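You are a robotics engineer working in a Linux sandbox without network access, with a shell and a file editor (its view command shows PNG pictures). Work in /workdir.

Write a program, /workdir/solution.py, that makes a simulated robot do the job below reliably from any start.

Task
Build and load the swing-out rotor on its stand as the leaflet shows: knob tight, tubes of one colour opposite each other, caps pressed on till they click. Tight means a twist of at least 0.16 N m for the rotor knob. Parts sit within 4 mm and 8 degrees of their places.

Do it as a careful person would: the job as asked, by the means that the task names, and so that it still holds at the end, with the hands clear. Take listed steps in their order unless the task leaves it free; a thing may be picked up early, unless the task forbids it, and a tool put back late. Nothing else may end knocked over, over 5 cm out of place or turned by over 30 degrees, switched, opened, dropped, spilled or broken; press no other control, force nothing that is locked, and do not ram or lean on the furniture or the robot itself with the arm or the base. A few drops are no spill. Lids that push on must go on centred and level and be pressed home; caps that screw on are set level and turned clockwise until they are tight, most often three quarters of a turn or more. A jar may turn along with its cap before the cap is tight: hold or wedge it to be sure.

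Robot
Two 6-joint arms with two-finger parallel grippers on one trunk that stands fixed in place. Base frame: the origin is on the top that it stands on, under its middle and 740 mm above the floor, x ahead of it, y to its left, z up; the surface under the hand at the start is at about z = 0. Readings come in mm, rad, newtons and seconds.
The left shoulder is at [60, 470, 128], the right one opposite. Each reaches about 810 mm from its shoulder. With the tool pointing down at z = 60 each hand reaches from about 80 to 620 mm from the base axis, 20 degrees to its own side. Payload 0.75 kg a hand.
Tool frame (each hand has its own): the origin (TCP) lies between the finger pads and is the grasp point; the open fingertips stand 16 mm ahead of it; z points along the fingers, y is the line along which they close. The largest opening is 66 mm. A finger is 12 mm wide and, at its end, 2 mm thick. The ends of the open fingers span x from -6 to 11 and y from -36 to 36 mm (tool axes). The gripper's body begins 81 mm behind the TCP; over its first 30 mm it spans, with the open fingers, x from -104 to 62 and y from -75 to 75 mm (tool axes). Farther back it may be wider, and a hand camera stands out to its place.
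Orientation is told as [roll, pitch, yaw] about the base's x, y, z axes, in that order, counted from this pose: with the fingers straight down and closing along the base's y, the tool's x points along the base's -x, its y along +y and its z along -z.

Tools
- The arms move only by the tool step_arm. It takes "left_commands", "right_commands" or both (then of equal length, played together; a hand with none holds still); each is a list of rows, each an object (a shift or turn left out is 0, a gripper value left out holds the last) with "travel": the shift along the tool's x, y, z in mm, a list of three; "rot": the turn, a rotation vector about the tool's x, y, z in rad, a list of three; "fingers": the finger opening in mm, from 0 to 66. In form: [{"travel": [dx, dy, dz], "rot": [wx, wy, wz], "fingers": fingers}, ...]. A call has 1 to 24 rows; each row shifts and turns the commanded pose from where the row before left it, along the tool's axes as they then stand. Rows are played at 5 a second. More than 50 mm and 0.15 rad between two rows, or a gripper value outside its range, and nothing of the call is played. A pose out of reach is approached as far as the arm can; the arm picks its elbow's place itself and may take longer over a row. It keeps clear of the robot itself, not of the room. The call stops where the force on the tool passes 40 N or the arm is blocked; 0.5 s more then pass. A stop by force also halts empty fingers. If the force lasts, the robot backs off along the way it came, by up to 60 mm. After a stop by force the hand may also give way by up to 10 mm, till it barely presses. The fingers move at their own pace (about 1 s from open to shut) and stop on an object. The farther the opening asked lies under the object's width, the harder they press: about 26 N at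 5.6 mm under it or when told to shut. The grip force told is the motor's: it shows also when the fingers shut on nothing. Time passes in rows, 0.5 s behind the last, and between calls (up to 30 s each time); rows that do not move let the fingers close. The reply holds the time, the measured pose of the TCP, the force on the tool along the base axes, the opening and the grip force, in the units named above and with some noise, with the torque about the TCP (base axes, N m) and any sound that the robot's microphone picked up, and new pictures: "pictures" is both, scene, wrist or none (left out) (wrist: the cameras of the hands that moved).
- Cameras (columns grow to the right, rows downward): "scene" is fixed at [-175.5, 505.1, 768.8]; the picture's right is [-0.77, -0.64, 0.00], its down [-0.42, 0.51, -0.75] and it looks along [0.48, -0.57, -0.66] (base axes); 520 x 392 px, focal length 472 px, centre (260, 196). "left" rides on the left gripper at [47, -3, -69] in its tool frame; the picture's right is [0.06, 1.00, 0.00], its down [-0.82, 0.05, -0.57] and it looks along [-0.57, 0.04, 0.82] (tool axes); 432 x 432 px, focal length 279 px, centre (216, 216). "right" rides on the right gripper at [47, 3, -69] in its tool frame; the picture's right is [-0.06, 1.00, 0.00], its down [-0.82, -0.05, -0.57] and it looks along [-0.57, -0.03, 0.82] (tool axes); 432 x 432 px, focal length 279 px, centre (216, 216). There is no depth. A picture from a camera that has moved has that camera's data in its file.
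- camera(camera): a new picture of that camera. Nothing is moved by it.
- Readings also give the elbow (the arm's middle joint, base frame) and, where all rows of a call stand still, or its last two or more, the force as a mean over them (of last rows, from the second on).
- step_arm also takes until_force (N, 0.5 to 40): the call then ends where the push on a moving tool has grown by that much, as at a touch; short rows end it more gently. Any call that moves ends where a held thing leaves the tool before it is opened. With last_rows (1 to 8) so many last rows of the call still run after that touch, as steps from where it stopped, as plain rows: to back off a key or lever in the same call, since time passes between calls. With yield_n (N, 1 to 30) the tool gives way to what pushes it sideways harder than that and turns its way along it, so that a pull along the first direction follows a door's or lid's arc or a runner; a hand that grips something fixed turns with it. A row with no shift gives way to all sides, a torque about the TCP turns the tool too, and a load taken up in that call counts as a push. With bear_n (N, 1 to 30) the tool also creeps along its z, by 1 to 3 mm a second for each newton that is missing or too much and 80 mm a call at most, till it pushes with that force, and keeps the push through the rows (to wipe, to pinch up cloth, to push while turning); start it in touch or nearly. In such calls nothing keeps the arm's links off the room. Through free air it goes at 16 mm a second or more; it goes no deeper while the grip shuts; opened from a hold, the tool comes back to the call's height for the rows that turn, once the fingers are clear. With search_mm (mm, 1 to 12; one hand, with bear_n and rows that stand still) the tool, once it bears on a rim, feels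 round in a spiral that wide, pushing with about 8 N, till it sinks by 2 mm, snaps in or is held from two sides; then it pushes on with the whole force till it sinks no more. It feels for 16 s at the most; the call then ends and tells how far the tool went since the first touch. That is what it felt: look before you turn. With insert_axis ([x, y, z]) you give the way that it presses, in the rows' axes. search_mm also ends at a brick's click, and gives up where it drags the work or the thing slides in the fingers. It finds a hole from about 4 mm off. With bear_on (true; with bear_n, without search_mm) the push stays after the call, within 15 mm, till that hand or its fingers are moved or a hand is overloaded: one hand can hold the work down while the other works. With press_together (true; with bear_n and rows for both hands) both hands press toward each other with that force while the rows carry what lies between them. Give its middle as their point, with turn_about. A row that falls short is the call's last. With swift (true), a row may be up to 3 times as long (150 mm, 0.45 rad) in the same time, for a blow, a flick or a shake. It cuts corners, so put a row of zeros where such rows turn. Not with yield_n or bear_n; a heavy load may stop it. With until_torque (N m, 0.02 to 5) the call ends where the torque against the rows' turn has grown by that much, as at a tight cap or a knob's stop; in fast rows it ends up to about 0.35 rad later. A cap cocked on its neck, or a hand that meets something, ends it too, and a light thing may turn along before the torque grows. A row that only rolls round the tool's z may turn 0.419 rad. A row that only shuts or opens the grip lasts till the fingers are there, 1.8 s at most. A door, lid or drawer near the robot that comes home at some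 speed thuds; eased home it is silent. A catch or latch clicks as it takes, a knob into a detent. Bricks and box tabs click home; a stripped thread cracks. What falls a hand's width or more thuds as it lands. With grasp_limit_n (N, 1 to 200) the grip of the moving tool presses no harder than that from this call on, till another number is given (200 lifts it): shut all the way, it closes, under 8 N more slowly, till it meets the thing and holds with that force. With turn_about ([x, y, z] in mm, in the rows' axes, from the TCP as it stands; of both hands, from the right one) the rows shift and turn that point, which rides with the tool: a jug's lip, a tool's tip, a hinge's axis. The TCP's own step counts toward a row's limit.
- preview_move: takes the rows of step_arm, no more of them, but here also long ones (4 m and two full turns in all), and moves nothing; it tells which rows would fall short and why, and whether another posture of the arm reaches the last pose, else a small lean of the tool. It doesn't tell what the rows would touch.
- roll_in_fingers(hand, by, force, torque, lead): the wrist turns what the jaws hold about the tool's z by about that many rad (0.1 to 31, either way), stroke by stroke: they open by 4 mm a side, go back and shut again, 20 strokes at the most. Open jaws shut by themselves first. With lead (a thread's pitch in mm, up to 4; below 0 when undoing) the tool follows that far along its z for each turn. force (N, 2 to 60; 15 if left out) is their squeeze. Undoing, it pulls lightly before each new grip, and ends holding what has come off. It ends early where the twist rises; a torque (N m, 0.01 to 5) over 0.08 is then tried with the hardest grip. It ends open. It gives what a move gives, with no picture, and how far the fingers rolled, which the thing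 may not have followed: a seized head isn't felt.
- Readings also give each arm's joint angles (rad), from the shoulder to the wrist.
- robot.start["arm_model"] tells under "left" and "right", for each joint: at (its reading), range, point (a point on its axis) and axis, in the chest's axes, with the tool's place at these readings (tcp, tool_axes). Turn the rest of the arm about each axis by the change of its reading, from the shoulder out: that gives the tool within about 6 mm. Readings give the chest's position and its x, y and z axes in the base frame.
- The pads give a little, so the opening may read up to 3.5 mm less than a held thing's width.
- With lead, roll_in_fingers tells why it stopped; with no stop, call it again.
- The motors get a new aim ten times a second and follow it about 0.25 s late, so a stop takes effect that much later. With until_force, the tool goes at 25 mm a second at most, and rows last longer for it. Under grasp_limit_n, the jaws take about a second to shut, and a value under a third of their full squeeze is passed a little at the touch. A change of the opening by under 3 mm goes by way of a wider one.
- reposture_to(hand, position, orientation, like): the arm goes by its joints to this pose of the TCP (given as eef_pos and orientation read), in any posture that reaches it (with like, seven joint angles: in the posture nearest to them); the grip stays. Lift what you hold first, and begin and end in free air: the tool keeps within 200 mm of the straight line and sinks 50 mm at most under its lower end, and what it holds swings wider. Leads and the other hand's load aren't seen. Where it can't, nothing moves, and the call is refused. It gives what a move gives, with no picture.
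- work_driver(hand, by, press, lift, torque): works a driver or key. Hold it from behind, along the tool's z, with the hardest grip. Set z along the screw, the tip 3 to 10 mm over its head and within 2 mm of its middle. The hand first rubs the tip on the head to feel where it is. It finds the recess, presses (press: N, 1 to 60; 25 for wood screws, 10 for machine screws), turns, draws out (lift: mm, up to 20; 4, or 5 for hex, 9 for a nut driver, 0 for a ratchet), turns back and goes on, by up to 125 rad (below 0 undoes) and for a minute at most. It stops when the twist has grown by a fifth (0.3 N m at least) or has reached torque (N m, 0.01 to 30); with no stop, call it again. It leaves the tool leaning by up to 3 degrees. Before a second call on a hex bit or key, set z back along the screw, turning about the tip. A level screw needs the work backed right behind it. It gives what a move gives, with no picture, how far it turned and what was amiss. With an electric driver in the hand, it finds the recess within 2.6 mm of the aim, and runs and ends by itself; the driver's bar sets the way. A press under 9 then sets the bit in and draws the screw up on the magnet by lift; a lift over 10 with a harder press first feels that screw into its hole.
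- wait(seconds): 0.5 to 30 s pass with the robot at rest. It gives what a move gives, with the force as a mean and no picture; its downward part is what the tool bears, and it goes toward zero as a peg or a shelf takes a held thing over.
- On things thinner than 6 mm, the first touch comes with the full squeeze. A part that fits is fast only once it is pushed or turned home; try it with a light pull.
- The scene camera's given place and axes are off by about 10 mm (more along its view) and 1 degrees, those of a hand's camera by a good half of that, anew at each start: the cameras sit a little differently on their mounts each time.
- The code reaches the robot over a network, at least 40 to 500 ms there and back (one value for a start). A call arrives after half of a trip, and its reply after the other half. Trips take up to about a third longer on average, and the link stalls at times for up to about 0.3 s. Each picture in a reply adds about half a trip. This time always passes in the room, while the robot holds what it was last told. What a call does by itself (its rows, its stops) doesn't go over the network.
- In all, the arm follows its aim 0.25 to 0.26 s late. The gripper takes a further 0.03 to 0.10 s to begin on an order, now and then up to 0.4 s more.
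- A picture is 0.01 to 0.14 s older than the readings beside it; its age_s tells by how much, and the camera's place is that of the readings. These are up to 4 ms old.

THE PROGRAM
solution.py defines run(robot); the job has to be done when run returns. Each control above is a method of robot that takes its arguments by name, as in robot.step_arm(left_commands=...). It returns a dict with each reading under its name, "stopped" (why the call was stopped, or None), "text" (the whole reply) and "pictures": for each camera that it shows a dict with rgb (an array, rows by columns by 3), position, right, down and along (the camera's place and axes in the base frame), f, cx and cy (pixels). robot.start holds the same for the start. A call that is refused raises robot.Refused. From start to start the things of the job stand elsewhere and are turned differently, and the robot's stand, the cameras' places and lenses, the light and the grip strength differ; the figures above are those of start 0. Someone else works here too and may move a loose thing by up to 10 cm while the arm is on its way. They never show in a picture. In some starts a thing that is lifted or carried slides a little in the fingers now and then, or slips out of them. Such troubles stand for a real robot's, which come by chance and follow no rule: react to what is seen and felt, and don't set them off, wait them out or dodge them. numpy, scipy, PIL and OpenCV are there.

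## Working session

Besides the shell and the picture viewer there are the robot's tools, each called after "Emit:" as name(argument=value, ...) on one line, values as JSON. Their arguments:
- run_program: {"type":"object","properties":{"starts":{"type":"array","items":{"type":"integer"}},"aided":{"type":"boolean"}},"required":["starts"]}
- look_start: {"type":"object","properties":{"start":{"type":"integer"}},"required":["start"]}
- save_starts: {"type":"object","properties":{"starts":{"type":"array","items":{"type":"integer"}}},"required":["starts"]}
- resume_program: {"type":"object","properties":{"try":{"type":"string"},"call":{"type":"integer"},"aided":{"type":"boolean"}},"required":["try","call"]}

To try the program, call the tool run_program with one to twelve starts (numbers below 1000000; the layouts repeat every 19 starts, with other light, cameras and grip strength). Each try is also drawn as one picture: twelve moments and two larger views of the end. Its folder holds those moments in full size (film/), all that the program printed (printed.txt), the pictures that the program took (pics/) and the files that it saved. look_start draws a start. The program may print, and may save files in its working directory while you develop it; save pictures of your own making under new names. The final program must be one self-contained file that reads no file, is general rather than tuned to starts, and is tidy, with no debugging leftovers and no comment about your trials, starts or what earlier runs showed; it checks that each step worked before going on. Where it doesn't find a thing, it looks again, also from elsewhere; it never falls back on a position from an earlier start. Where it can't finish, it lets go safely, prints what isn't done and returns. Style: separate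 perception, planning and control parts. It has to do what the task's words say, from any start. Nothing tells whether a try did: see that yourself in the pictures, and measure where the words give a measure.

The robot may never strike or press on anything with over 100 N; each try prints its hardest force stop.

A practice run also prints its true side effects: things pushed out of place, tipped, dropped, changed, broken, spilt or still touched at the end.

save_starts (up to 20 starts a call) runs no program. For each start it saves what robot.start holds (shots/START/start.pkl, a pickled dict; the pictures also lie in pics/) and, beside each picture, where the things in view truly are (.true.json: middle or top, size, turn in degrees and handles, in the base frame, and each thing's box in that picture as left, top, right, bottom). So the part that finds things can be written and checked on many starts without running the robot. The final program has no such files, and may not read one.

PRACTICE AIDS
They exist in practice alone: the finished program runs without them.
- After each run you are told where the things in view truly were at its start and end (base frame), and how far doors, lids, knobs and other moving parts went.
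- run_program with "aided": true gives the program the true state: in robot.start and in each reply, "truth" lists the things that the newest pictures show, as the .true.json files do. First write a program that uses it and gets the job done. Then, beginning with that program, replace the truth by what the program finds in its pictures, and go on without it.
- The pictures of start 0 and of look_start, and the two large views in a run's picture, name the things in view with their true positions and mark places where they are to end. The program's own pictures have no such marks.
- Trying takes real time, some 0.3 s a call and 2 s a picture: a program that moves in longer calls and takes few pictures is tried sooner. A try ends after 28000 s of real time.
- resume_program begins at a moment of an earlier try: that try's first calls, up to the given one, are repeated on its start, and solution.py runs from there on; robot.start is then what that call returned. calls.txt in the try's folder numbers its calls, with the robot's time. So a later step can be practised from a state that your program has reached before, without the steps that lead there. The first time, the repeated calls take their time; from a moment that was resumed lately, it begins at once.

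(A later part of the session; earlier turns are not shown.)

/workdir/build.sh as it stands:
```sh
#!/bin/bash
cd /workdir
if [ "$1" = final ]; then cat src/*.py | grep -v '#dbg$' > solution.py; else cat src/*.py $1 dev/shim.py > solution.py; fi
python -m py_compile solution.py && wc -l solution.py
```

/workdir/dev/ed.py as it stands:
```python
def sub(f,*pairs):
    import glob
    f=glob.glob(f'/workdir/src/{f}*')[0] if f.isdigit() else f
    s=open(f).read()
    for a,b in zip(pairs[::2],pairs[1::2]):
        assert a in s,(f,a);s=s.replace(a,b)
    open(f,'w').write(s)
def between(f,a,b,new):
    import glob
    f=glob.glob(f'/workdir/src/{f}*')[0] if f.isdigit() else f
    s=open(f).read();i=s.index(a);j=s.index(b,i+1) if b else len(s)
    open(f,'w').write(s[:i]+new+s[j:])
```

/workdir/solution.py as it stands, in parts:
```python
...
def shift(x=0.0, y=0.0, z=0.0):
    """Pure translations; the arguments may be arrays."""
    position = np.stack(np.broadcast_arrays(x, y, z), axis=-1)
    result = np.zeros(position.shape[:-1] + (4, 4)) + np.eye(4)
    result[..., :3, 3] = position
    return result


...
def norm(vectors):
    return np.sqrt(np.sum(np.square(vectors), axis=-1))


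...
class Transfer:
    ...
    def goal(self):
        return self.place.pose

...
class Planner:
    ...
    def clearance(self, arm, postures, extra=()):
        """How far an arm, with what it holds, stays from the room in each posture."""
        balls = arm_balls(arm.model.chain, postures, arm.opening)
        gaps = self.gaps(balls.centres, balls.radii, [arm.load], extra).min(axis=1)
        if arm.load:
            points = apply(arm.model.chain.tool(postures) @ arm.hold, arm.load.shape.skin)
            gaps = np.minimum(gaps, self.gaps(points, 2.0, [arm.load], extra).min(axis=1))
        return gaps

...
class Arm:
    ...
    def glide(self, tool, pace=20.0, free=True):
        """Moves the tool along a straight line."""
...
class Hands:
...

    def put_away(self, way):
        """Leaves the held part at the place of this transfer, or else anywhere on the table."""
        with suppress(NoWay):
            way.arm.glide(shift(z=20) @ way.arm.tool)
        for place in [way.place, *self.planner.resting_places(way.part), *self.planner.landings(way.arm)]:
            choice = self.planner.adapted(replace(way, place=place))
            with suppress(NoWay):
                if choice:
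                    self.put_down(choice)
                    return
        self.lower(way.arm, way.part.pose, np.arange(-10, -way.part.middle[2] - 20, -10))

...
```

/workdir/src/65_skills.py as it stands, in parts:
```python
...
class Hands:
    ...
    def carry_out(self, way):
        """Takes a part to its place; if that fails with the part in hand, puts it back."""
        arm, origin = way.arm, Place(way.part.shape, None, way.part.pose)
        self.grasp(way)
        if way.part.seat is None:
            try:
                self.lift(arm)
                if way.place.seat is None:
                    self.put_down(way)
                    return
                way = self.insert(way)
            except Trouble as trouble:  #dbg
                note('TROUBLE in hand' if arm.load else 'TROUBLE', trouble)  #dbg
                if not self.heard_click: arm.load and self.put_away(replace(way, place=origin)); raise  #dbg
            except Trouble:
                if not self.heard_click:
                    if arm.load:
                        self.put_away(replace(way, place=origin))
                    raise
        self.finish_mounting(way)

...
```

```bash
cd /workdir; cat > /tmp/e.py <<'E'
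exec(open('/workdir/dev/ed.py').read())
sub('65','''                if not self.heard_click: arm.load and self.put_away(replace(way, place=origin)); raise  #dbg''','''                if not self.heard_click: arm.load and (self.draw_back(way), self.put_away(replace(way, place=origin))); raise  #dbg''',
'''                    if arm.load:
                        self.put_away(''','''                    if arm.load:
                        self.draw_back(way)
                        self.put_away(''',
'''    def put_away(self, way):
        """Leaves the held part at the place of this transfer, or else anywhere on the table."""
        with suppress(NoWay):
            way.arm.glide(shift(z=20) @ way.arm.tool)
''','''    def draw_back(self, way):
        """Lifts the held part a little, and clear of its place if it has begun to go in."""
        beyond = way.part.foot - way.goal[:3, 3]
        rise = way.hover - beyond[2] if norm(beyond[:2]) < 15 else 0
        with suppress(NoWay):
            way.arm.glide(shift(z=max(rise, 20)) @ way.arm.tool, 10, free=False)

    def put_away(self, way):
        """Leaves the held part at the place of this transfer, or else anywhere on the table."""
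''')
E
python3 /tmp/e.py; ./build.sh; python3 -c "import ast;ast.parse(open('/workdir/solution.py').read())"; cat dev/p.sh dev/sum2.py
```

```text
2919 solution.py
#!/bin/bash
# p.sh RUN lo hi [grep-regex] [exclude-regex]
awk -v lo=$2 -v hi=$3 '{if(match($0,/^\[[0-9]+/)){n=substr($0,2,RLENGTH-1)+0} if(n>=lo&&n<=hi&&$0!~/^ *$/)print}' /workdir/runs/$1/printed.txt | sed -E 's/^\[([0-9]+) [0-9]+s\] +/\1 /' | grep -E "${4:-.}" | grep -vE "${5:-others \[\]}" | cut -c1-${W:-130}
import sys,glob,re
for d in sorted(glob.glob(f'/workdir/runs/{sys.argv[1]}')):
    out=[];n='';seen=set()
    for l in open(d+'/printed.txt'):
        l=l.rstrip();m=re.match(r'\[(\d+) \d+s\] (.*)',l)
        if m:
            n,t=m.groups()
            if t.startswith('TAKE'):
                z=float(t.split()[-1][:-1]);ln=int(re.search(r'lean (\d+)',t).group(1));out.append(t.split()[1][:2]+('/' if ln>20 else '')+('*' if z<19.5 or abs(z-22)<.01 else ''))
            elif t.startswith('NB drop'): out.append('DROP')
            elif t.startswith('NB') and t not in seen: seen.add(t);out.append(f'[{n} {t[3:]}]')
            elif t.startswith('missing'): out.append('m')
            elif re.match(r' ?(BLOCKED|no way)',t): out.append(t.strip()[0])
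        elif '!!' in l:
            if re.search('force|blocked|reach',l): out.append('<'+re.sub(r'stopped in row \d+ |step_arm |[\[\]\'"]','',l.strip()[3:])[:50]+'>')
        elif l.strip() and not('slipped' in l and out[-1]=='DROP'): out.append(f'{{{n} {l[:150].replace("Trouble: ","").replace("the ","")[:70 if "CRASH" not in l else 200]}}}')
    print(d.split('start')[-1],' '.join(out),'\n')
```

Emit:
run_program(starts=[121,125,127,131,132,133,134,135,136,137], aided=true)

```text
start 121: the program ran to its end; ended at 1890 s after 886 calls; force stops 0; side effects: none; picture: runs/030_start121/film.png
truly, at the start (base frame, mm): rotor middle [431.0, 236.0, 19.0], turned 95.0 degrees; brass collar middle [334.0, -6.0, 6.0], turned 40.0 degrees; rotor bucket middle [142.0, -167.0, 45.0], turned -123.0 degrees; tube adapter middle [224.0, -232.0, 50.0], turned 33.0 degrees; red sample tube middle [208.0, 242.0, 65.0], turned -60.0 degrees; rotor bucket middle [217.0, 42.0, 45.0], turned -34.0 degrees; tube adapter middle [395.0, -244.0, 50.0], turned -138.0 degrees; blue sample tube middle [250.0, 169.0, 65.0], turned -60.0 degrees; rotor bucket middle [271.0, -99.0, 45.0], turned -74.0 degrees; tube adapter middle [350.0, -164.0, 50.0], turned -28.0 degrees; red sample tube middle [229.0, 206.0, 65.0], turned -60.0 degrees; rotor bucket middle [232.0, -169.0, 45.0], turned 97.0 degrees; tube adapter middle [318.0, -321.0, 50.0], turned 163.0 degrees; blue sample tube middle [271.0, 133.0, 65.0], turned -60.0 degrees; rotor knob middle [407.0, 25.0, 14.0], turned 123.0 degrees; bucket cap middle [291.0, -463.0, 28.0], turned 21.0 degrees
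truly, at the end (base frame, mm): rotor middle [347.0, -90.0, 95.0], turned 180.0 degrees; brass collar middle [347.0, -90.0, 120.0], turned -151.0 degrees; rotor bucket middle [419.0, -89.0, 65.0], turned 0.0 degrees; tube adapter middle [347.0, -19.0, 74.0], turned -32.0 degrees; red sample tube middle [348.0, -18.0, 90.0], turned -149.0 degrees; rotor bucket middle [348.0, -162.0, 65.0], turned -90.0 degrees; tube adapter middle [349.0, -162.0, 74.0], turned 14.0 degrees; blue sample tube middle [275.0, -89.0, 90.0], turned -130.0 degrees; rotor bucket middle [347.0, -18.0, 65.0], turned 91.0 degrees; tube adapter middle [275.0, -90.0, 74.0], turned 40.0 degrees; red sample tube middle [348.0, -162.0, 90.0], turned -116.0 degrees; rotor bucket middle [275.0, -89.0, 65.0], turned -179.0 degrees; tube adapter middle [419.0, -89.0, 74.0], turned -48.0 degrees; blue sample tube middle [420.0, -89.0, 90.0], turned -61.0 degrees; rotor knob middle [347.0, -90.0, 140.0], turned -179.0 degrees; bucket cap middle [348.0, -162.0, 130.0], turned -165.0 degrees

start 125: the program ran to its end; ended at 1426 s after 669 calls; force stops 0; side effects: none; picture: runs/030_start125/film.png
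truly, at the start (base frame, mm): rotor middle [410.0, 159.0, 19.0], turned -173.0 degrees; brass collar middle [262.0, -56.0, 6.0], turned -100.0 degrees; rotor bucket middle [169.0, -46.0, 45.0], turned 101.0 degrees; tube adapter middle [628.0, -386.0, 50.0], turned -107.0 degrees; red sample tube middle [263.0, 162.0, 65.0], turned -90.0 degrees; rotor bucket middle [329.0, -323.0, 45.0], turned -54.0 degrees; tube adapter middle [405.0, -349.0, 50.0], turned -19.0 degrees; blue sample tube middle [263.0, 78.0, 65.0], turned -90.0 degrees; rotor bucket middle [433.0, -30.0, 45.0], turned -154.0 degrees; tube adapter middle [389.0, -449.0, 50.0], turned 75.0 degrees; red sample tube middle [263.0, 120.0, 65.0], turned -90.0 degrees; rotor bucket middle [428.0, -210.0, 45.0], turned -136.0 degrees; tube adapter middle [209.0, -439.0, 50.0], turned 108.0 degrees; blue sample tube middle [263.0, 36.0, 65.0], turned -90.0 degrees; rotor knob middle [165.0, 61.0, 14.0], turned -60.0 degrees; bucket cap middle [299.0, -244.0, 28.0], turned -9.0 degrees
truly, at the end (base frame, mm): rotor middle [397.0, -140.0, 95.0], turned -90.0 degrees; brass collar middle [397.0, -140.0, 120.0], turned -81.0 degrees; rotor bucket middle [398.0, -211.0, 65.0], turned 89.0 degrees; tube adapter middle [469.0, -140.0, 74.0], turned -145.0 degrees; red sample tube middle [399.0, -67.0, 90.0], turned -161.0 degrees; rotor bucket middle [398.0, -68.0, 65.0], turned 91.0 degrees; tube adapter middle [325.0, -140.0, 74.0], turned 27.0 degrees; blue sample tube middle [468.0, -141.0, 90.0], turned -107.0 degrees; rotor bucket middle [469.0, -139.0, 65.0], turned 180.0 degrees; tube adapter middle [397.0, -211.0, 74.0], turned -117.0 degrees; red sample tube middle [397.0, -211.0, 90.0],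 turned -136.0 degrees; rotor bucket middle [325.0, -139.0, 65.0], turned 180.0 degrees; tube adapter middle [399.0, -67.0, 74.0], turned 33.0 degrees; blue sample tube middle [326.0, -141.0, 90.0], turned -91.0 degrees; rotor knob middle [397.0, -140.0, 140.0], turned -105.0 degrees; bucket cap middle [398.0, -212.0, 130.0], turned -97.0 degrees

start 127: the program ran to its end; ended at 1486 s after 656 calls; force stops 0; side effects: none; picture: runs/030_start127/film.png
truly, at the start (base frame, mm): rotor middle [424.0, 33.0, 19.0], turned -92.0 degrees; brass collar middle [386.0, -263.0, 6.0], turned -43.0 degrees; rotor bucket middle [472.0, -231.0, 45.0], turned 93.0 degrees; tube adapter middle [265.0, -298.0, 50.0], turned 29.0 degrees; red sample tube middle [235.0, 109.0, 65.0], turned -80.0 degrees; rotor bucket middle [118.0, -138.0, 45.0], turned 173.0 degrees; tube adapter middle [343.0, -468.0, 50.0], turned -14.0 degrees; blue sample tube middle [250.0, 26.0, 65.0], turned -80.0 degrees; rotor bucket middle [224.0, -481.0, 45.0], turned -124.0 degrees; tube adapter middle [564.0, -546.0, 50.0], turned 114.0 degrees; red sample tube middle [243.0, 68.0, 65.0], turned -80.0 degrees; rotor bucket middle [324.0, -355.0, 45.0], turned -92.0 degrees; tube adapter middle [461.0, -318.0, 50.0], turned 62.0 degrees; blue sample tube middle [257.0, -15.0, 65.0], turned -80.0 degrees; rotor knob middle [288.0, -197.0, 14.0], turned -139.0 degrees; bucket cap middle [345.0, -576.0, 28.0], turned 42.0 degrees
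truly, at the end (base frame, mm): rotor middle [397.0, -190.0, 95.0], turned -89.0 degrees; brass collar middle [397.0, -190.0, 120.0], turned -52.0 degrees; rotor bucket middle [396.0, -262.0, 65.0], turned 91.0 degrees; tube adapter middle [325.0, -192.0, 74.0], turned 150.0 degrees; red sample tube middle [394.0, -117.0, 90.0], turned -110.0 degrees; rotor bucket middle [395.0, -119.0, 65.0], turned 91.0 degrees; tube adapter middle [397.0, -263.0, 74.0], turned -103.0 degrees; blue sample tube middle [324.0, -192.0, 90.0], turned -110.0 degrees; rotor bucket middle [325.0, -192.0, 65.0], turned 1.0 degrees; tube adapter middle [469.0, -189.0, 74.0], turned 159.0 degrees; red sample tube middle [398.0, -264.0, 90.0], turned -126.0 degrees; rotor bucket middle [469.0, -188.0, 65.0], turned -180.0 degrees; tube adapter middle [395.0, -118.0, 74.0], turned -147.0 degrees; blue sample tube middle [470.0, -189.0, 90.0], turned -112.0 degrees; rotor knob middle [397.0, -190.0, 140.0], turned 156.0 degrees; bucket cap middle [396.0, -262.0, 130.0], turned -47.0 degrees

start 131: the program ran to its end; ended at 1194 s after 626 calls; force stops 0; side effects: none; picture: runs/030_start131/film.png
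truly, at the start (base frame, mm): rotor middle [495.0, 240.0, 19.0], turned 0.0 degrees; brass collar middle [233.0, -27.0, 6.0], turned 132.0 degrees; rotor bucket middle [182.0, -137.0, 45.0], turned 119.0 degrees; tube adapter middle [265.0, -404.0, 50.0], turned 32.0 degrees; red sample tube middle [248.0, 214.0, 65.0], turned -91.0 degrees; rotor bucket middle [329.0, 68.0, 45.0], turned -9.0 degrees; tube adapter middle [568.0, -424.0, 50.0], turned 91.0 degrees; blue sample tube middle [247.0, 130.0, 65.0], turned -91.0 degrees; rotor bucket middle [419.0, -251.0, 45.0], turned 52.0 degrees; tube adapter middle [219.0, -209.0, 50.0], turned -36.0 degrees; red sample tube middle [247.0, 172.0, 65.0], turned -91.0 degrees; rotor bucket middle [492.0, -255.0, 45.0], turned 0.0 degrees; tube adapter middle [596.0, -363.0, 50.0], turned 97.0 degrees; blue sample tube middle [246.0, 88.0, 65.0], turned -91.0 degrees; rotor knob middle [300.0, -95.0, 14.0], turned -170.0 degrees; bucket cap middle [134.0, -270.0, 28.0], turned -39.0 degrees
truly, at the end (base frame, mm): rotor middle [397.0, -90.0, 95.0], turned -89.0 degrees; brass collar middle [397.0, -90.0, 120.0], turned 112.0 degrees; rotor bucket middle [399.0, -162.0, 65.0], turned 90.0 degrees; tube adapter middle [326.0, -91.0, 74.0], turned -131.0 degrees; red sample tube middle [397.0, -17.0, 90.0], turned -31.0 degrees; rotor bucket middle [396.0, -18.0, 65.0], turned -90.0 degrees; tube adapter middle [397.0, -17.0, 74.0], turned 179.0 degrees; blue sample tube middle [470.0, -88.0, 90.0], turned -136.0 degrees; rotor bucket middle [469.0, -87.0, 65.0], turned 180.0 degrees; tube adapter middle [399.0, -162.0, 74.0], turned 176.0 degrees; red sample tube middle [398.0, -161.0, 90.0], turned -163.0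 degrees; rotor bucket middle [325.0, -92.0, 65.0], turned 1.0 degrees; tube adapter middle [470.0, -88.0, 74.0], turned 113.0 degrees; blue sample tube middle [327.0, -91.0, 90.0], turned -108.0 degrees; rotor knob middle [397.0, -90.0, 140.0], turned 75.0 degrees; bucket cap middle [469.0, -87.0, 130.0], turned 49.0 degrees

start 132: the program ran to its end; ended at 1853 s after 828 calls; force stops 0; side effects: none; picture: runs/030_start132/film.png
truly, at the start (base frame, mm): rotor middle [369.0, 164.0, 19.0], turned -82.0 degrees; brass collar middle [166.0, -176.0, 6.0], turned 76.0 degrees; rotor bucket middle [374.0, -163.0, 45.0], turned 94.0 degrees; tube adapter middle [494.0, -345.0, 50.0], turned -150.0 degrees; red sample tube middle [207.0, 243.0, 65.0], turned -86.0 degrees; rotor bucket middle [103.0, -5.0, 45.0], turned 101.0 degrees; tube adapter middle [110.0, -329.0, 50.0], turned -68.0 degrees; blue sample tube middle [214.0, 160.0, 65.0], turned -86.0 degrees; rotor bucket middle [257.0, -11.0, 45.0], turned 44.0 degrees; tube adapter middle [240.0, -117.0, 50.0], turned -114.0 degrees; red sample tube middle [211.0, 201.0, 65.0], turned -86.0 degrees; rotor bucket middle [317.0, -433.0, 45.0], turned 173.0 degrees; tube adapter middle [175.0, -114.0, 50.0], turned 33.0 degrees; blue sample tube middle [217.0, 118.0, 65.0], turned -86.0 degrees; rotor knob middle [135.0, 163.0, 14.0], turned 54.0 degrees; bucket cap middle [95.0, -149.0, 28.0], turned -172.0 degrees
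truly, at the end (base frame, mm): rotor middle [347.0, -90.0, 95.0], turned -179.0 degrees; brass collar middle [347.0, -90.0, 120.0], turned 39.0 degrees; rotor bucket middle [419.0, -88.0, 65.0], turned -180.0 degrees; tube adapter middle [347.0, -18.0, 74.0], turned -163.0 degrees; red sample tube middle [347.0, -162.0, 90.0], turned -91.0 degrees; rotor bucket middle [346.0, -18.0, 65.0], turned -89.0 degrees; tube adapter middle [420.0, -88.0, 74.0], turned 143.0 degrees; blue sample tube middle [276.0, -90.0, 90.0], turned -144.0 degrees; rotor bucket middle [275.0, -92.0, 65.0], turned 2.0 degrees; tube adapter middle [275.0, -91.0, 74.0], turned 97.0 degrees; red sample tube middle [347.0, -19.0, 90.0], turned -165.0 degrees; rotor bucket middle [348.0, -161.0, 65.0], turned 90.0 degrees; tube adapter middle [348.0, -162.0, 74.0], turned 0.0 degrees; blue sample tube middle [419.0, -88.0, 90.0], turned -85.0 degrees; rotor knob middle [347.0, -90.0, 140.0], turned 7.0 degrees; bucket cap middle [348.0, -161.0, 130.0], turned 22.0 degrees

start 133: the program ran to its end; ended at 2031 s after 864 calls; force stops 0; side effects: none; picture: runs/030_start133/film.png
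truly, at the start (base frame, mm): rotor middle [372.0, 229.0, 19.0], turned 86.0 degrees; brass collar middle [151.0, -215.0, 6.0], turned 15.0 degrees; rotor bucket middle [272.0, -359.0, 45.0], turned 0.0 degrees; tube adapter middle [559.0, -451.0, 50.0], turned 54.0 degrees; red sample tube middle [181.0, 251.0, 65.0], turned -69.0 degrees; rotor bucket middle [163.0, -43.0, 45.0], turned -141.0 degrees; tube adapter middle [380.0, -382.0, 50.0], turned -120.0 degrees; blue sample tube middle [211.0, 173.0, 65.0], turned -69.0 degrees; rotor bucket middle [418.0, -154.0, 45.0], turned -180.0 degrees; tube adapter middle [172.0, -347.0, 50.0], turned 158.0 degrees; red sample tube middle [196.0, 212.0, 65.0], turned -69.0 degrees; rotor bucket middle [332.0, -473.0, 45.0], turned 156.0 degrees; tube adapter middle [345.0, -298.0, 50.0], turned 108.0 degrees; blue sample tube middle [226.0, 133.0, 65.0], turned -69.0 degrees; rotor knob middle [237.0, -104.0, 14.0], turned -175.0 degrees; bucket cap middle [294.0, -175.0, 28.0], turned 21.0 degrees
truly, at the end (base frame, mm): rotor middle [347.0, -90.0, 95.0], turned 91.0 degrees; brass collar middle [347.0, -90.0, 120.0], turned 116.0 degrees; rotor bucket middle [347.0, -162.0, 65.0], turned -89.0 degrees; tube adapter middle [346.0, -19.0, 74.0], turned 141.0 degrees; red sample tube middle [348.0, -164.0, 90.0], turned 84.0 degrees; rotor bucket middle [276.0, -90.0, 65.0], turned -179.0 degrees; tube adapter middle [347.0, -162.0, 74.0], turned 45.0 degrees; blue sample tube middle [276.0, -90.0, 90.0], turned -101.0 degrees; rotor bucket middle [346.0, -18.0, 65.0], turned 92.0 degrees; tube adapter middle [419.0, -89.0, 74.0], turned -52.0 degrees; red sample tube middle [345.0, -19.0, 90.0], turned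 -160.0 degrees; rotor bucket middle [419.0, -88.0, 65.0], turned 1.0 degrees; tube adapter middle [276.0, -91.0, 74.0], turned -2.0 degrees; blue sample tube middle [420.0, -89.0, 90.0], turned -144.0 degrees; rotor knob middle [347.0, -90.0, 140.0], turned 19.0 degrees; bucket cap middle [347.0, -162.0, 130.0], turned -158.0 degrees

start 134: the program ran to its end; ended at 1424 s after 688 calls; force stops 0; side effects: none; picture: runs/030_start134/film.png
truly, at the start (base frame, mm): rotor middle [352.0, 187.0, 19.0], turned -91.0 degrees; brass collar middle [293.0, -294.0, 6.0], turned -20.0 degrees; rotor bucket middle [327.0, -227.0, 45.0], turned 92.0 degrees; tube adapter middle [314.0, -387.0, 50.0], turned -141.0 degrees; red sample tube middle [137.0, 208.0, 65.0], turned -64.0 degrees; rotor bucket middle [159.0, -66.0, 45.0], turned -64.0 degrees; tube adapter middle [435.0, -71.0, 50.0], turned -81.0 degrees; blue sample tube middle [174.0, 133.0, 65.0], turned -64.0 degrees; rotor bucket middle [242.0, -53.0, 45.0], turned -151.0 degrees; tube adapter middle [378.0, -305.0, 50.0], turned -171.0 degrees; red sample tube middle [156.0, 171.0, 65.0], turned -64.0 degrees; rotor bucket middle [398.0, 26.0, 45.0], turned 143.0 degrees; tube adapter middle [246.0, -179.0, 50.0], turned -95.0 degrees; blue sample tube middle [193.0, 95.0, 65.0], turned -64.0 degrees; rotor knob middle [75.0, -185.0, 14.0], turned 54.0 degrees; bucket cap middle [240.0, -384.0, 28.0], turned -180.0 degrees
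truly, at the end (base frame, mm): rotor middle [347.0, -90.0, 95.0], turned 1.0 degrees; brass collar middle [346.0, -90.0, 120.0], turned 84.0 degrees; rotor bucket middle [346.0, -18.0, 65.0], turned -89.0 degrees; tube adapter middle [419.0, -89.0, 74.0], turned 127.0 degrees; red sample tube middle [347.0, -17.0, 90.0], turned -121.0 degrees; rotor bucket middle [349.0, -162.0, 65.0], turned -90.0 degrees; tube adapter middle [346.0, -18.0, 74.0], turned -112.0 degrees; blue sample tube middle [419.0, -88.0, 90.0], turned -113.0 degrees; rotor bucket middle [275.0, -91.0, 65.0], turned 1.0 degrees; tube adapter middle [349.0, -162.0, 74.0], turned 84.0 degrees; red sample tube middle [349.0, -163.0, 90.0], turned -30.0 degrees; rotor bucket middle [419.0, -90.0, 65.0], turned 0.0 degrees; tube adapter middle [275.0, -91.0, 74.0], turned 29.0 degrees; blue sample tube middle [275.0, -91.0, 90.0], turned -60.0 degrees; rotor knob middle [347.0, -90.0, 140.0], turned 175.0 degrees; bucket cap middle [346.0, -18.0, 130.0], turned 93.0 degrees

start 135: the program ran to its end; ended at 1570 s after 777 calls; force stops 0; side effects: none; picture: runs/030_start135/film.png
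truly, at the start (base frame, mm): rotor middle [413.0, 145.0, 19.0], turned -89.0 degrees; brass collar middle [288.0, -138.0, 6.0], turned -64.0 degrees; rotor bucket middle [230.0, -35.0, 45.0], turned 60.0 degrees; tube adapter middle [169.0, -313.0, 50.0], turned 90.0 degrees; red sample tube middle [200.0, 236.0, 65.0], turned -74.0 degrees; rotor bucket middle [362.0, -171.0, 45.0], turned 9.0 degrees; tube adapter middle [221.0, -113.0, 50.0], turned 51.0 degrees; blue sample tube middle [224.0, 155.0, 65.0], turned -74.0 degrees; rotor bucket middle [249.0, -220.0, 45.0], turned -113.0 degrees; tube adapter middle [429.0, -14.0, 50.0], turned 117.0 degrees; red sample tube middle [212.0, 195.0, 65.0], turned -74.0 degrees; rotor bucket middle [441.0, -500.0, 45.0], turned -122.0 degrees; tube adapter middle [512.0, -461.0, 50.0], turned -132.0 degrees; blue sample tube middle [235.0, 115.0, 65.0], turned -74.0 degrees; rotor knob middle [471.0, -127.0, 14.0], turned 99.0 degrees; bucket cap middle [428.0, -380.0, 28.0], turned 26.0 degrees
truly, at the end (base frame, mm): rotor middle [397.0, -90.0, 95.0], turned -179.0 degrees; brass collar middle [397.0, -90.0, 120.0], turned -81.0 degrees; rotor bucket middle [468.0, -90.0, 65.0], turned -179.0 degrees; tube adapter middle [397.0, -18.0, 74.0], turned -131.0 degrees; red sample tube middle [397.0, -18.0, 90.0], turned -133.0 degrees; rotor bucket middle [397.0, -161.0, 65.0], turned -89.0 degrees; tube adapter middle [397.0, -161.0, 74.0], turned 4.0 degrees; blue sample tube middle [468.0, -92.0, 90.0], turned -102.0 degrees; rotor bucket middle [325.0, -91.0, 65.0], turned 0.0 degrees; tube adapter middle [325.0, -90.0, 74.0], turned -77.0 degrees; red sample tube middle [398.0, -161.0, 90.0], turned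 -45.0 degrees; rotor bucket middle [397.0, -18.0, 65.0], turned -89.0 degrees; tube adapter middle [468.0, -91.0, 74.0], turned -148.0 degrees; blue sample tube middle [325.0, -91.0, 90.0], turned -61.0 degrees; rotor knob middle [397.0, -90.0, 140.0], turned -151.0 degrees; bucket cap middle [397.0, -161.0, 130.0], turned 174.0 degrees

start 136: the program ran to its end; ended at 2668 s after 1271 calls; force stops 0; side effects: none; picture: runs/030_start136/film.png
truly, at the start (base frame, mm): rotor middle [416.0, 113.0, 19.0], turned 174.0 degrees; brass collar middle [163.0, -44.0, 6.0], turned -115.0 degrees; rotor bucket middle [318.0, -574.0, 45.0], turned -46.0 degrees; tube adapter middle [357.0, -215.0, 50.0], turned 84.0 degrees; red sample tube middle [218.0, 162.0, 65.0], turned -109.0 degrees; rotor bucket middle [105.0, -259.0, 45.0], turned 1.0 degrees; tube adapter middle [486.0, -322.0, 50.0], turned -64.0 degrees; blue sample tube middle [191.0, 83.0, 65.0], turned -109.0 degrees; rotor bucket middle [447.0, -74.0, 45.0], turned 141.0 degrees; tube adapter middle [471.0, -206.0, 50.0], turned 160.0 degrees; red sample tube middle [204.0, 122.0, 65.0], turned -109.0 degrees; rotor bucket middle [258.0, -167.0, 45.0], turned 102.0 degrees; tube adapter middle [398.0, -298.0, 50.0], turned -19.0 degrees; blue sample tube middle [177.0, 43.0, 65.0], turned -109.0 degrees; rotor knob middle [173.0, -177.0, 14.0], turned -54.0 degrees; bucket cap middle [292.0, -386.0, 28.0], turned 136.0 degrees
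truly, at the end (base frame, mm): rotor middle [397.0, -140.0, 95.0], turned -179.0 degrees; brass collar middle [397.0, -140.0, 120.0], turned -159.0 degrees; rotor bucket middle [326.0, -141.0, 65.0], turned 1.0 degrees; tube adapter middle [395.0, -68.0, 74.0], turned -131.0 degrees; red sample tube middle [394.0, -69.0, 90.0], turned -168.0 degrees; rotor bucket middle [395.0, -69.0, 65.0], turned 91.0 degrees; tube adapter middle [468.0, -140.0, 74.0], turned -6.0 degrees; blue sample tube middle [326.0, -143.0, 90.0], turned -122.0 degrees; rotor bucket middle [469.0, -139.0, 65.0], turned 2.0 degrees; tube adapter middle [326.0, -142.0, 74.0], turned -179.0 degrees; red sample tube middle [401.0, -212.0, 90.0], turned 180.0 degrees; rotor bucket middle [399.0, -212.0, 65.0], turned -90.0 degrees; tube adapter middle [400.0, -212.0, 74.0], turned -23.0 degrees; blue sample tube middle [468.0, -140.0, 90.0], turned -120.0 degrees; rotor knob middle [397.0, -140.0, 140.0], turned 135.0 degrees; bucket cap middle [399.0, -212.0, 130.0], turned -87.0 degrees

start 137: the program ran to its end; ended at 1529 s after 717 calls; force stops 0; side effects: none; picture: runs/030_start137/film.png
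truly, at the start (base frame, mm): rotor middle [311.0, 126.0, 19.0], turned -111.0 degrees; brass collar middle [111.0, -278.0, 6.0], turned -13.0 degrees; rotor bucket middle [235.0, -377.0, 45.0], turned 79.0 degrees; tube adapter middle [328.0, -499.0, 50.0], turned 144.0 degrees; red sample tube middle [105.0, 129.0, 65.0], turned -88.0 degrees; rotor bucket middle [199.0, -181.0, 19.0], turned 180.0 degrees; tube adapter middle [510.0, -480.0, 50.0], turned 22.0 degrees; blue sample tube middle [108.0, 45.0, 65.0], turned -88.0 degrees; rotor bucket middle [126.0, -183.0, 45.0], turned -83.0 degrees; tube adapter middle [255.0, -446.0, 50.0], turned -97.0 degrees; red sample tube middle [106.0, 87.0, 65.0], turned -88.0 degrees; rotor bucket middle [225.0, -57.0, 45.0], turned 128.0 degrees; tube adapter middle [372.0, -69.0, 50.0], turned 174.0 degrees; blue sample tube middle [109.0, 3.0, 65.0], turned -88.0 degrees; rotor knob middle [104.0, -105.0, 14.0], turned -47.0 degrees; bucket cap middle [251.0, -214.0, 28.0], turned 71.0 degrees
truly, at the end (base frame, mm): rotor middle [297.0, -140.0, 95.0], turned 179.0 degrees; brass collar middle [297.0, -140.0, 120.0], turned 119.0 degrees; rotor bucket middle [225.0, -139.0, 65.0], turned 180.0 degrees; tube adapter middle [297.0, -68.0, 74.0], turned -37.0 degrees; red sample tube middle [298.0, -69.0, 90.0], turned -134.0 degrees; rotor bucket middle [296.0, -212.0, 65.0], turned 90.0 degrees; tube adapter middle [225.0, -139.0, 74.0], turned 83.0 degrees; blue sample tube middle [368.0, -141.0, 90.0], turned -120.0 degrees; rotor bucket middle [298.0, -68.0, 65.0], turned -91.0 degrees; tube adapter middle [296.0, -212.0, 74.0], turned -156.0 degrees; red sample tube middle [295.0, -213.0, 90.0], turned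 -134.0 degrees; rotor bucket middle [369.0, -141.0, 65.0], turned 0.0 degrees; tube adapter middle [369.0, -140.0, 74.0], turned 161.0 degrees; blue sample tube middle [225.0, -140.0, 90.0], turned -116.0 degrees; rotor knob middle [297.0, -140.0, 140.0], turned -168.0 degrees; bucket cap middle [296.0, -212.0, 130.0], turned -138.0 degrees
```

```bash
cd /workdir; python3 dev/sum2.py '030*'; OMP_NUM_THREADS=1 python3 dev/endoff.py '030*'; ls runs | grep 029
```

```text
121 ad* bu* kn* {122 knob is not where it was} co* {210 collar slipped out of fingers} ro co kn* kn bu bu bu bu B ad ad ad ad re re bl re bl ca ca ca ca {884 The rotor is built and loaded.} {884 real 1750 cpu 301 MB 298} 

125 bu* bu* ro co B kn bu bu* bu bu ad ad ad ad re bl bl re ca ca ca ca {667 The rotor is built and loaded.} {667 real 1449 cpu 237 MB 299} 

127 bu* kn* co* ro co kn bu bu bu bu ad ad ad ad bl re re bl ca ca ca ca {654 The rotor is built and loaded.} {654 real 1453 cpu 232 MB 296} 

131 kn* ro co kn bu bu bu bu ad ad ad ad re bl re bl ca ca ca ca {624 The rotor is built and loaded.} {624 real 1315 cpu 220 MB 303} 

132 ad* bu* ro co kn* kn {198 knob slipped out of fingers} kn/* kn/* kn bu bu bu bu ad ad ad ad re re bl re bl ca ca ca ca {826 The rotor is built and loaded.} {826 real 1755 cpu 324 MB 300} 

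133 bu* ca* kn* ro {142 rotor is not where it was} ro co kn bu bu bu bu ad ad ad ad re re {558 red tube is not where it was} re bl re bl ca ca ca ca {862 The rotor is built and loaded.} {862 real 1766 cpu 275 MB 302} 

134 ad* bu* bu* ro B co kn bu bu bu bu ad ad ad ad re bl bl re ca ca ca ca {686 The rotor is built and loaded.} {686 real 1477 cpu 246 MB 298} 

135 ad* bu* kn* co* ro co kn {221 fingers missed knob} kn bu bu bu bu ad ad ad ad re bl bl re ca ca ca ca {775 The rotor is built and loaded.} {775 real 1538 cpu 259 MB 301} 

136 ad* ad* bu* ro {148 rotor slipped out of fingers} ro co kn {287 knob slipped out of fingers} kn/* kn/* kn bu bu bu bu {567 bucket slipped out of fingers} bu/* bu/ {694 bucket has turned too far in fingers} bu/ ad/* ad/ ad ad ad re bl bl re <1012 right hand out of reach, approached as far as> {1016 red tube did not stay where it was put} re/* re/ ca B ca ca ca {1269 The rotor is built and loaded.} {1269 real 2320 cpu 441 MB 308} 

137 bu* ca* bu/* ro co kn bu bu bu bu ad ad ad ad re bl bl re ca ca ca ca ca ca {715 The rotor is built and loaded.} {715 real 1541 cpu 272 MB 298} 

030_start121 yaw 0.0 tang b [ 1  0 -1  1] a [1 0 0 2] t [ 1 -1 -1  1] rad t [1 0 0 0] max 2.0
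030_start125 yaw 0.0 tang b [ 1 -1 -1  1] a [ 0 -2  0  0] t [-1 -2  1  0] rad t [-1  1 -1 -1] max 2.2
030_start127 yaw 1.0 tang b [ 2  2  2 -1] a [1 2 2 0] t [1 3 2 1] rad t [1 1 1 2] max 3.2
030_start131 yaw 1.0 tang b [3 1 2 2] a [2 0 1 2] t [2 0 1 1] rad t [ 1  1 -2 -1] max 3.0
030_start132 yaw 1.0 tang b [2 1 2 1] a [2 0 1 1] t [2 0 0 0] rad t [ 0 -1 -1  0] max 2.2
030_start133 yaw 1.0 tang b [2 1 0 0] a [1 1 1 0] t [1 2 0 1] rad t [ 1 -1 -1  2] max 2.2
030_start134 yaw 1.0 tang b [0 1 1 2] a [1 1 1 2] t [2 0 1 2] rad t [0 1 0 1] max 2.2
030_start135 yaw 1.0 tang b [0 0 1 0] a [-1  0  0  0] t [-2  0  1  1] rad t [-1  0  0 -1] max 2.2
030_start136 yaw 1.0 tang b [1 2 1 2] a [0 2 2 3] t [0 3 3 4] rad t [-1 -1 -1  0] max 4.0
030_start137 yaw -1.0 tang b [-1 -1 -1 -1] a [ 0  0 -1 -1] t [-1 -1  0 -2] rad t [-1 -1  0  1] max 2.2
rms [[0.45, 1.36], [0.59, 1.25], [0.97, 1.55]]
```

```bash
cd /workdir; dev/p.sh 030_start135 205 225; echo; dev/p.sh 030_start136 985 1020; echo; grep -E "skew|SKEW" runs/030_start136/printed.txt runs/030_start137/printed.txt runs/030_start127/printed.txt| cut -c10-120
```

```text
205 moved 123.20 (-0.3 -0.3 0.4 -0.0 0.2 0.0) F [6.7, 6.4, 0.8]
206 moved 114.20 (0.1 0.3 0.4 0.1 -0.1 0.0) F [2.2, 2.6, 2.2]
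208 held (0.5 0.1 -0.1 0.2 0.7 -0.0) 0.89 42 31.10
213 seat rotor (0.0 0.1 0.0 -0.0 0.0 -0.0) 0.87 406
213 SETTLE collar (0.1 0.3 -0.1) 0.83 0.92 74
213 TAKE knob (125.9 -43.3 14.0) lean 0 right tilt 0 cost 1.22 to (394.1 -89.7 126.2)
217 refit (-0.0 -0.2 -0.1 0.0 -0.0 0.0) 0.89 46
220 at grasp (-1.1 -0.4 0.3 -0.1 -0.1 -0.2)
221 closed 0.00 17.00 (-1.4 -1.3 -1.5 -0.1 -0.1 -0.2)
Trouble: the fingers missed the knob

985 moved 127.80 (0.1 0.8 0.5 0.0 -0.0 -0.1) F [4.2, 6.0, 2.2]
986 moved 112.80 (-0.4 0.1 -0.2 -0.1 -0.0 0.3) F [4.1, 6.0, 1.9]
987 moved 45.80 (-0.4 -0.1 -1.3 -0.1 0.0 0.1) F [0.2, 1.6, 1.2]
988 moved 31.80 (-0.9 0.1 -0.4 -0.0 0.1 -0.1) F [0.3, 0.0, 3.0]
990 held (7.9 -0.1 -4.4 -0.1 3.7 0.1) 0.75 43 20.10
995 seat rotor (-0.2 0.3 0.1 0.0 0.0 0.1) 0.78 272
995 seat bucket (0.2 0.3 -0.1 0.0 -0.0 -0.1) 0.74 123
995 seat adapter (-0.5 -0.7 0.0 -0.0 0.0 0.0) 0.80 75
995 SETTLE blue tube (-0.1 -1.0 -0.3) 0.80 0.84 70
995 TAKE red tube (205.0 120.9 64.4) lean 2 right tilt 20 cost 2.07 to (390.9 -214.4 30.0)
999 refit (-1.4 -0.5 0.0 -0.3 0.5 -0.0) 0.79 58
1002 at grasp (0.8 2.4 1.0 0.1 0.3 0.1)
1003 closed 20.00 30.70 (0.9 2.9 0.8 0.1 0.5 -0.1)
1003 TROUBLE in hand a pose is out of the right arm's reach
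1007 held (-7.2 -0.3 2.2 0.1 -3.5 -0.1) 0.76 53 20.00
1008 moved 40.00 (-2.0 -0.5 -1.5 -0.3 0.2 -0.4) F [-1.1, -4.7, -1.8]
1009 moved 22.00 (-1.0 0.0 -2.8 -0.1 -0.1 0.2) F [-0.7, 1.5, 2.1]
1010 moved 2.00 (0.7 1.2 -0.7 0.1 -0.3 0.2) F [-0.3, 0.7, 1.0]
1011 moved -13.50 (4.9 11.9 12.3 2.1 -0.9 0.0) F [0.9, 2.1, 14.8]
  !! 1012 step_arm ["right hand out of reach, approached as far as the arm can: row 1 (row 1: the arm can't take that pose from th
1016 PUT (-7.4 -1.7 0.0 0.1 1.0 -0.0) 0.42
Trouble: the red tube did not stay where it was put

start136/printed.txt:[1174 2184s]  skew -4.01
start136/printed.txt:[1203 2231s]  skew -3.00
start136/printed.txt:[1230 2266s]  skew 1.14
start136/printed.txt:[1256 2297s]  skew 0.38
start136/printed.txt:[1269 2316s] SKEW (0.3 1.0 -0.1 0.9)
start137/printed.txt:[576 1317s]  skew 0.95
start137/printed.txt:[603 1358s]  skew -0.79
start137/printed.txt:[631 1399s]  skew 2.94
start137/printed.txt:[657 1438s]  skew -1.92
start137/printed.txt:[671 1467s] SKEW (-2.6 -3.0 -0.9 -0.7)
start137/printed.txt:[679 1476s]  skew -2.41
start137/printed.txt:[693 1501s] SKEW (-0.4 -2.3 -0.2 -0.2)
start137/printed.txt:[701 1510s]  skew -1.65
start137/printed.txt:[715 1537s] SKEW (-0.4 -0.8 -0.3 -0.0)
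start127/printed.txt:[564 1294s]  skew 1.21
start127/printed.txt:[590 1341s]  skew 0.99
start127/printed.txt:[614 1372s]  skew -0.34
start127/printed.txt:[641 1409s]  skew 0.65
start127/printed.txt:[654 1449s] SKEW (1.0 -0.8 0.9 1.0)
```

```bash
cd /workdir; cat src/48_scene.py; cat dev/endoff.py
```

```text
# ======================================================================================
# Perception: keeping track of the table
# ======================================================================================

# The postures in which each kind of part is looked for.
POSTURES = {"upright": (ADAPTER, BUCKET, ROTOR, *TUBES, COLLAR, KNOB, CAP),
            "lying": (ADAPTER, BUCKET, *TUBES, COLLAR, KNOB, CAP),
            "inverted": (KNOB, CAP),
            "tumbled": (ADAPTER, BUCKET, ROTOR, *TUBES, COLLAR, KNOB, CAP)}
# How mounted parts can move on their seats.
PLAY = {ROTOR: turn("z", np.arange(-8, 9) * DEG),
        BUCKET: shift(*np.meshgrid([0, -2, 2, -4, 4, -6, 6], [0, -1.7, 1.7])).reshape(-1, 4, 4)}


def sits_right(pose, place):
    """Whether a part in this pose is in its place, or rests there waiting to be fastened."""
    offset = Part(place.shape, pose).top - Part(place.shape, place.pose).top
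    unfastened_rise = {KNOB: 6, CAP: 2}.get(place.shape, 0)
    return norm(offset[:2]) < 5.5 and -3.5 < offset[2] < 3.5 + unfastened_rise and lean(pose) < 6 * DEG


class Scene:
    """What is known of the table."""

    KINDS = POSTURES["upright"]

    def __init__(self, models):
        self.models = models
        self.things = [Part(TRUNK, np.eye(4))]
        self.stand = None
        self.spots = table_grid((-70, 720), (-760, 420)).reshape(-1, 3)  # where parts are looked for
        self.floor = self.spots  # where parts may be put down
        self.hints = []  # sightings of missing parts that need a closer look, the best first

    def all_of(self, *shapes):
        return [thing for thing in self.things if thing.shape in shapes]

    def loose(self, *shapes):
        return [part for part in self.all_of(*shapes or self.KINDS) if part.seat is None]

    def mounted(self, *shapes):
        return [part for part in self.all_of(*shapes) if part.seat or part is self.stand]

    def missing(self):
        return [shape for shape in self.KINDS if len(self.all_of(shape)) < shape.number]

    def unfastened(self):
        return [part for part in self.mounted(KNOB, CAP) if not part.fastened]

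    def skew(self, cap):
        """How far a mounted cap stands turned about the stand from the middle of the play that it has."""
        return wrap(bearing(cap.foot - self.stand.foot) - bearing(self.stand.pose[:, 0]), STAND.period)

    def places(self, step):
        """All places that a step of the leaflet has so far."""
        shapes, carrier, offsets = step
        places = []
        for seat in self.mounted(carrier):
            front = wrap(bearing(self.stand.pose[:, 0]), STAND.period)
            quarter = round((bearing(seat.foot - self.stand.foot) - front) / STAND.period)
            places += [Place(shapes[quarter % len(shapes)], seat, offset) for offset in offsets]
        return places

    def open_places(self):
        """The empty places of the first step of the leaflet that has any."""
        for step in LEAFLET_STEPS:
            places = [place for place in self.places(step)
                      if all(norm(part.foot - place.pose[:3, 3]) > 30 for part in self.mounted(place.shape))]
            if places:
                return places
        return []

    def place_of(self, part):
        places = [place for step in LEAFLET_STEPS for place in self.places(step) if place.shape is part.shape]
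        return min(places, key=lambda place: norm(place.pose[:3, 3] - part.foot))

    def riders(self, part):
        return [thing for thing in self.things if thing.seat is part]

    def move(self, part, pose):
        """Gives a part a new pose and takes along what is mounted on it."""
        for rider in self.riders(part):
            self.move(rider, pose @ inverse(part.pose) @ rider.pose)
        part.pose = pose

    def learn(self, views):
        """Calibrates the arms and finds the room and the parts in a first round of pictures."""
        landmarks = Landmarks(views)
        calibrate(self.models, views, [landmarks], (20, 10, 5, 3, 2, 1, 1, 0.7, 0.5, 0.5))
        for model in self.models:
            learn_table_colour(model, views)
        stands = search(STAND, "upright", self.spots, views, self.things, 3, level=5)
        if not stands or stands[0].support < CONVINCING:
            raise Trouble("the stand was not found")
        self.stand = stands[0].part
        leaflet = find_leaflet(self.stand, landmarks.sure_points(), views)
        walls = find_walls(leaflet, views)
        self.things += [self.stand, leaflet, *walls, Part(NEXT_WORKPLACE, shift(leaflet.foot[0], self.stand.foot[1]))]
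        for shapes, level in ((self.KINDS[:3], 5), (self.KINDS, 0.5)):
            self.find(shapes, views, ["upright"], level)
            standing = self.all_of(STAND, ROTOR, BUCKET, ADAPTER, COLLAR, KNOB)
            calibrate(self.models, views, [landmarks, Outlines(views, standing, self.things)], (3, 2, 1, 0.5, 0.5))
        leaflet.pose = find_leaflet(self.stand, landmarks.sure_points(), views).pose
        for wall, refound in zip(walls, find_walls(leaflet, views)):
            wall.pose = refound.pose
        self.update(views)
        spots, sights = self.spots[self.spots[:, 0] > 60][::3], [Sight(view, [leaflet]) for view in views]
        self.floor = spots[colour_share(spots[:, None] + ring(25, 0, 6)[:, :3], "table", sights) > 0.45]

    def update(self, views, examined=()):
        """Forgets the loose parts that are not clearly seen in their places, and looks for all that are missing."""
        doubted = []
        for part in self.loose():
            fit = self.fit_loose(part, views_of(part, views))
            if fit.evidence > 25:
                part.pose = fit.pose
                if fit.support < CERTAIN:
                    note('gone', part.shape.name, part.middle, fit.support, fit.evidence)  #dbg
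                    self.things.remove(part)
                    if fit.support > CONVINCING - 0.05:
                        doubted.append(part)
        for rotor in self.mounted(ROTOR):
            self.refit_mounted(rotor, views_of(rotor, views))
        self.find_in_places(views)
        self.find(self.KINDS, views)
        self.admit(doubted)
        self.admit(hint.part for hint in self.hints
                   if hint.support > CONVINCING and any(norm(point - hint.part.middle) < 40 for point in examined))
        self.follow_rack(views)

    def find_in_places(self, views):
        """Adds the missing parts that have fallen into open places of the assembly."""
        for shape in self.KINDS:
            for place in self.open_places():
                part, place = Part(shape, place.pose), place if place.shape is shape else place.lent_to(shape)
                if place and shape in self.missing() and self.settle_on(part, place, views_of(part, views), CONVINCING):
                    self.things.append(part)

    def find(self, shapes, views, postures=POSTURES, level=0.5):
        """Adds the missing parts that the views show for certain, and keeps all sightings as hints."""
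        self.hints = []
        for posture, shape in itertools.product(postures, shapes):
            wanted = shape.number - len(self.all_of(shape))
            if wanted and shape in POSTURES[posture]:
                sightings = search(shape, posture, self.spots, views, self.things, wanted + 2, level)
                unrivalled = CERTAIN + 0.1 * (shape is KNOB)  # the knob looks much alike in all postures
                self.admit(sighting.part for sighting in sightings if sighting.support > unrivalled)
                self.hints += sightings
        self.hints.sort(key=lambda hint: -hint.support)
        self.admit(hint.part for hint in self.hints if hint.support > CERTAIN)
        self.hints.sort(key=lambda hint: -hint.merit)

    def admit(self, parts):
        for part in filter(self.could_be, parts):
            self.things.append(part)

    def could_be(self, part):
        """Whether such a part is missing and the known things leave room for it."""
        return part.shape in self.missing() and unoccupied(part.shape, part.middle, self.things)

    def follow_rack(self, views):
        """Finds the rack anew while it is full, or when a standing tube shows that it has been moved."""
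        racked = [tube for tube in self.loose(*TUBES) if tube.posture == "upright" and not tube.perched]
        strays = [tube for tube in racked if all(rack.distance(tube.foot) > 0 for rack in self.all_of(RACK))]
        if strays or len(racked) == len(RACK_HOLES):
            self.things[:] = [thing for thing in self.things if thing.shape is not RACK] + [find_rack(racked, views)]

    def unseen_floor(self, views):
        """The free spots of the table that too few of the views show."""
        spots = self.spots[::23] + [0, 0, 20]
        spots = spots[np.min([thing.distance(spots) for thing in self.things], axis=0) > 12]
        sightings = np.zeros(len(spots))
        for view in views:
            sight = Sight(view, self.things)
            rows = sight.rows(spots)
            sightings[rows] += sight.shows(*view.project(spots[rows]))
        return spots[sightings < 3]

    def others(self, part):
        return [thing for thing in self.things if thing is not part]

    def fit_loose(self, part, views):
        return fit_either_way(part, views, self.others(part))

    def vanished(self, views):
        """The loose parts whose places these views show empty."""
        fits = [(part, fit_resting(part, views, self.things)) for part in self.loose()]
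        return [part for part, fit in fits if fit.evidence > 40 and fit.support < 0.22]

    def fit_held(self, part, tool, views):
        """Fits a part in the fingers, where it may have slid down, spun, canted, or swung about the pinch."""
        pinch = tool @ shift(*PINCH_POINT)
        others = self.others(part)

        def fit_from(guess, slack=4.0):
            return fit_part(Part(part.shape, guess), views, others, [2, 0.7, 2, 0.02, 0.1, 0.03], pinch, slack)

        def merit(fit):
            return fit.support + 0.25 * part.shape.opaque * colour_agreement(Part(part.shape, fit.pose), views, others)

        def best_slip(pose):
            slips = [shift(z=-slide) @ swung(pose, pinch[:3, 3], swing * DEG * pinch[:3, 1])
                     for slide in (-6, -3, 0, 3, 6, 9, 12, 16)
                     for swing in (0, -3, 3, -6, 6, -10, 10, -15, 15, -21, 21, -28, 28)]
            return max(map(fit_from, ranked_variants(part, slips, views, others)[:4]), key=merit)

        def clearly_better(rival, fit):
            return rival if merit(rival) > merit(fit) + 0.06 and rival.support > fit.support else fit

        fit = clearly_better(best_slip(part.pose), fit_from(part.pose))
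        if part.shape in TUBES and fit.support < CERTAIN and fit.evidence > 60:
            cants = np.outer([-9, -5, 5, 9], DEG * unit(np.cross(pinch[:3, 1], part.pose[:3, 2])))
            canted = [best_slip(swung(part.pose, pinch[:3, 3], cant)) for cant in cants]
            fit = clearly_better(fit_from(max(canted, key=merit).pose), fit)
        if part.shape.period:
            fit = fit_from(best_variant(part, fit.pose @ turn("z", np.arange(-24, 25, 2) * DEG), views, others), 1.0)
        return fit

    def refit_mounted(self, part, views):
        """Follows a mounted part, and the parts that carry it, within their play."""
        if part.seat not in (None, self.stand):
            self.refit_mounted(part.seat, views)
        others = self.others(part)
        guess = Part(part.shape, best_variant(part, part.pose @ PLAY.get(part.shape, np.eye(4)[None]), views, others))
        spread = [1, 1, 0.3, 0, 0, 0.02 * (part.shape.period > 0)]
        fit = fit_part(guess, views, others, spread, shift(*guess.top), 3.0)
        note('  seat', part.shape.name, difference(fit.pose, part.pose) * U6, fit.support, fit.evidence)  #dbg
        if fit.support > CONVINCING and fit.evidence > 25:
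            self.move(part, fit.pose)

    def sighting_at(self, place, views, others):
        """The best fit of a part in a place, or perched above it."""
        part = Part(place.shape, place.pose)
        raised = best_variant(part, shift(z=np.arange(0, 42, 3)) @ part.pose, views, others)
        spread = [2, 2, 4, 0.03, 0.03, 0.05]
        home, perched = (fit_part(Part(part.shape, guess), views, others, spread, shift(*part.top), 5)
                         for guess in (part.pose, raised))
        fit = perched if perched.support > home.support + 0.1 else home
        note(' SETTLE', part.shape.name, Part(part.shape, fit.pose).top - part.top, lean(fit.pose) / DEG, fit.support, fit.evidence); snap('done', views[:2], part.shape, fit.pose, others)  #dbg
        return fit

    def settle_on(self, part, place, views, least_support):
        """Looks for a part at a place. If it is seen, it gets its pose and, if it sits right, its seat."""
        self.refit_mounted(place.seat, views)
        others = self.others(part)
        fit = self.sighting_at(place, views, others)
        if fit.support < least_support or fit.evidence < 15:
            return False
        if part.shape in TUBES and colour_agreement(Part(part.shape, fit.pose), views, others) < 0.4:
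            return False
        if part.shape is ADAPTER and bore_evidence(Part(ADAPTER, fit.pose), views, others) < -3:
            fit.pose = fit.pose @ ADAPTER.end_for_end
        part.seat = place.seat if sits_right(fit.pose, place) and not place.stopover else None
        part.pose = levelled(fit.pose, part.shape.height) if sits_right(fit.pose, place) else fit.pose
        return True

    def inspect(self, views):
        """Measures the mounted parts anew; returns those that the views show out of their places."""
        askew = []
        for part in self.mounted(ROTOR, KNOB, BUCKET, CAP):
            self.refit_mounted(part.seat, views)
            fit = self.sighting_at(self.place_of(part), views, self.others(part))
            if fit.support < FAINT or not sits_right(fit.pose, self.place_of(part)):
                askew.append(part)
            elif part.shape is CAP:
                part.pose = levelled(fit.pose, CAP.height / 2)
        return askew


import pickle,glob,sys,numpy as np
np.set_printoptions(suppress=True,linewidth=200,precision=1)
A=[]
for d in sorted(sum([glob.glob('/workdir/runs/'+p) for p in sys.argv[1:]],[])):
    try: f=open(d+'/log.pkl','rb')
    except: continue
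    T=None
    while True:
        try: e=pickle.load(f)
        except Exception: break
        t=e[2].get('truth')
        if t and e[2]['pictures'] and len(t)>=15: T=t
    if not T: continue
    r=[t for t in T if t['name']=='rotor'][0];c=np.array(r['centre'][:2]);O=np.full((4,3,2),np.nan)
    for t in T:
        k={'rotor bucket':0,'tube adapter':1,'red sample tube':2,'blue sample tube':2}.get(t['name'])
        if k is None or t['centre'][2] not in range((65,74,90)[k]-1,(65,74,90)[k]+2): continue
        z=complex(*(t['centre'][:2]-c));q=round(np.angle(z)/(np.pi/2));z*=np.exp(-1j*q*np.pi/2);O[q%4,k]=z.real-72,z.imag
    if np.isnan(O).any(): continue
    A.append(O);print(d[-12:],'yaw',(r['yaw']+45)%90-45,'tang b',O[:,0,1].round().astype(int),'a',O[:,1,1].round().astype(int),'t',O[:,2,1].round().astype(int),'rad t',O[:,2,0].round().astype(int),'max',np.hypot(O[...,0],O[...,1]).max().round(1))
A=np.array(A);print('rms',np.sqrt((A**2).mean((0,1))).round(2).tolist())
```

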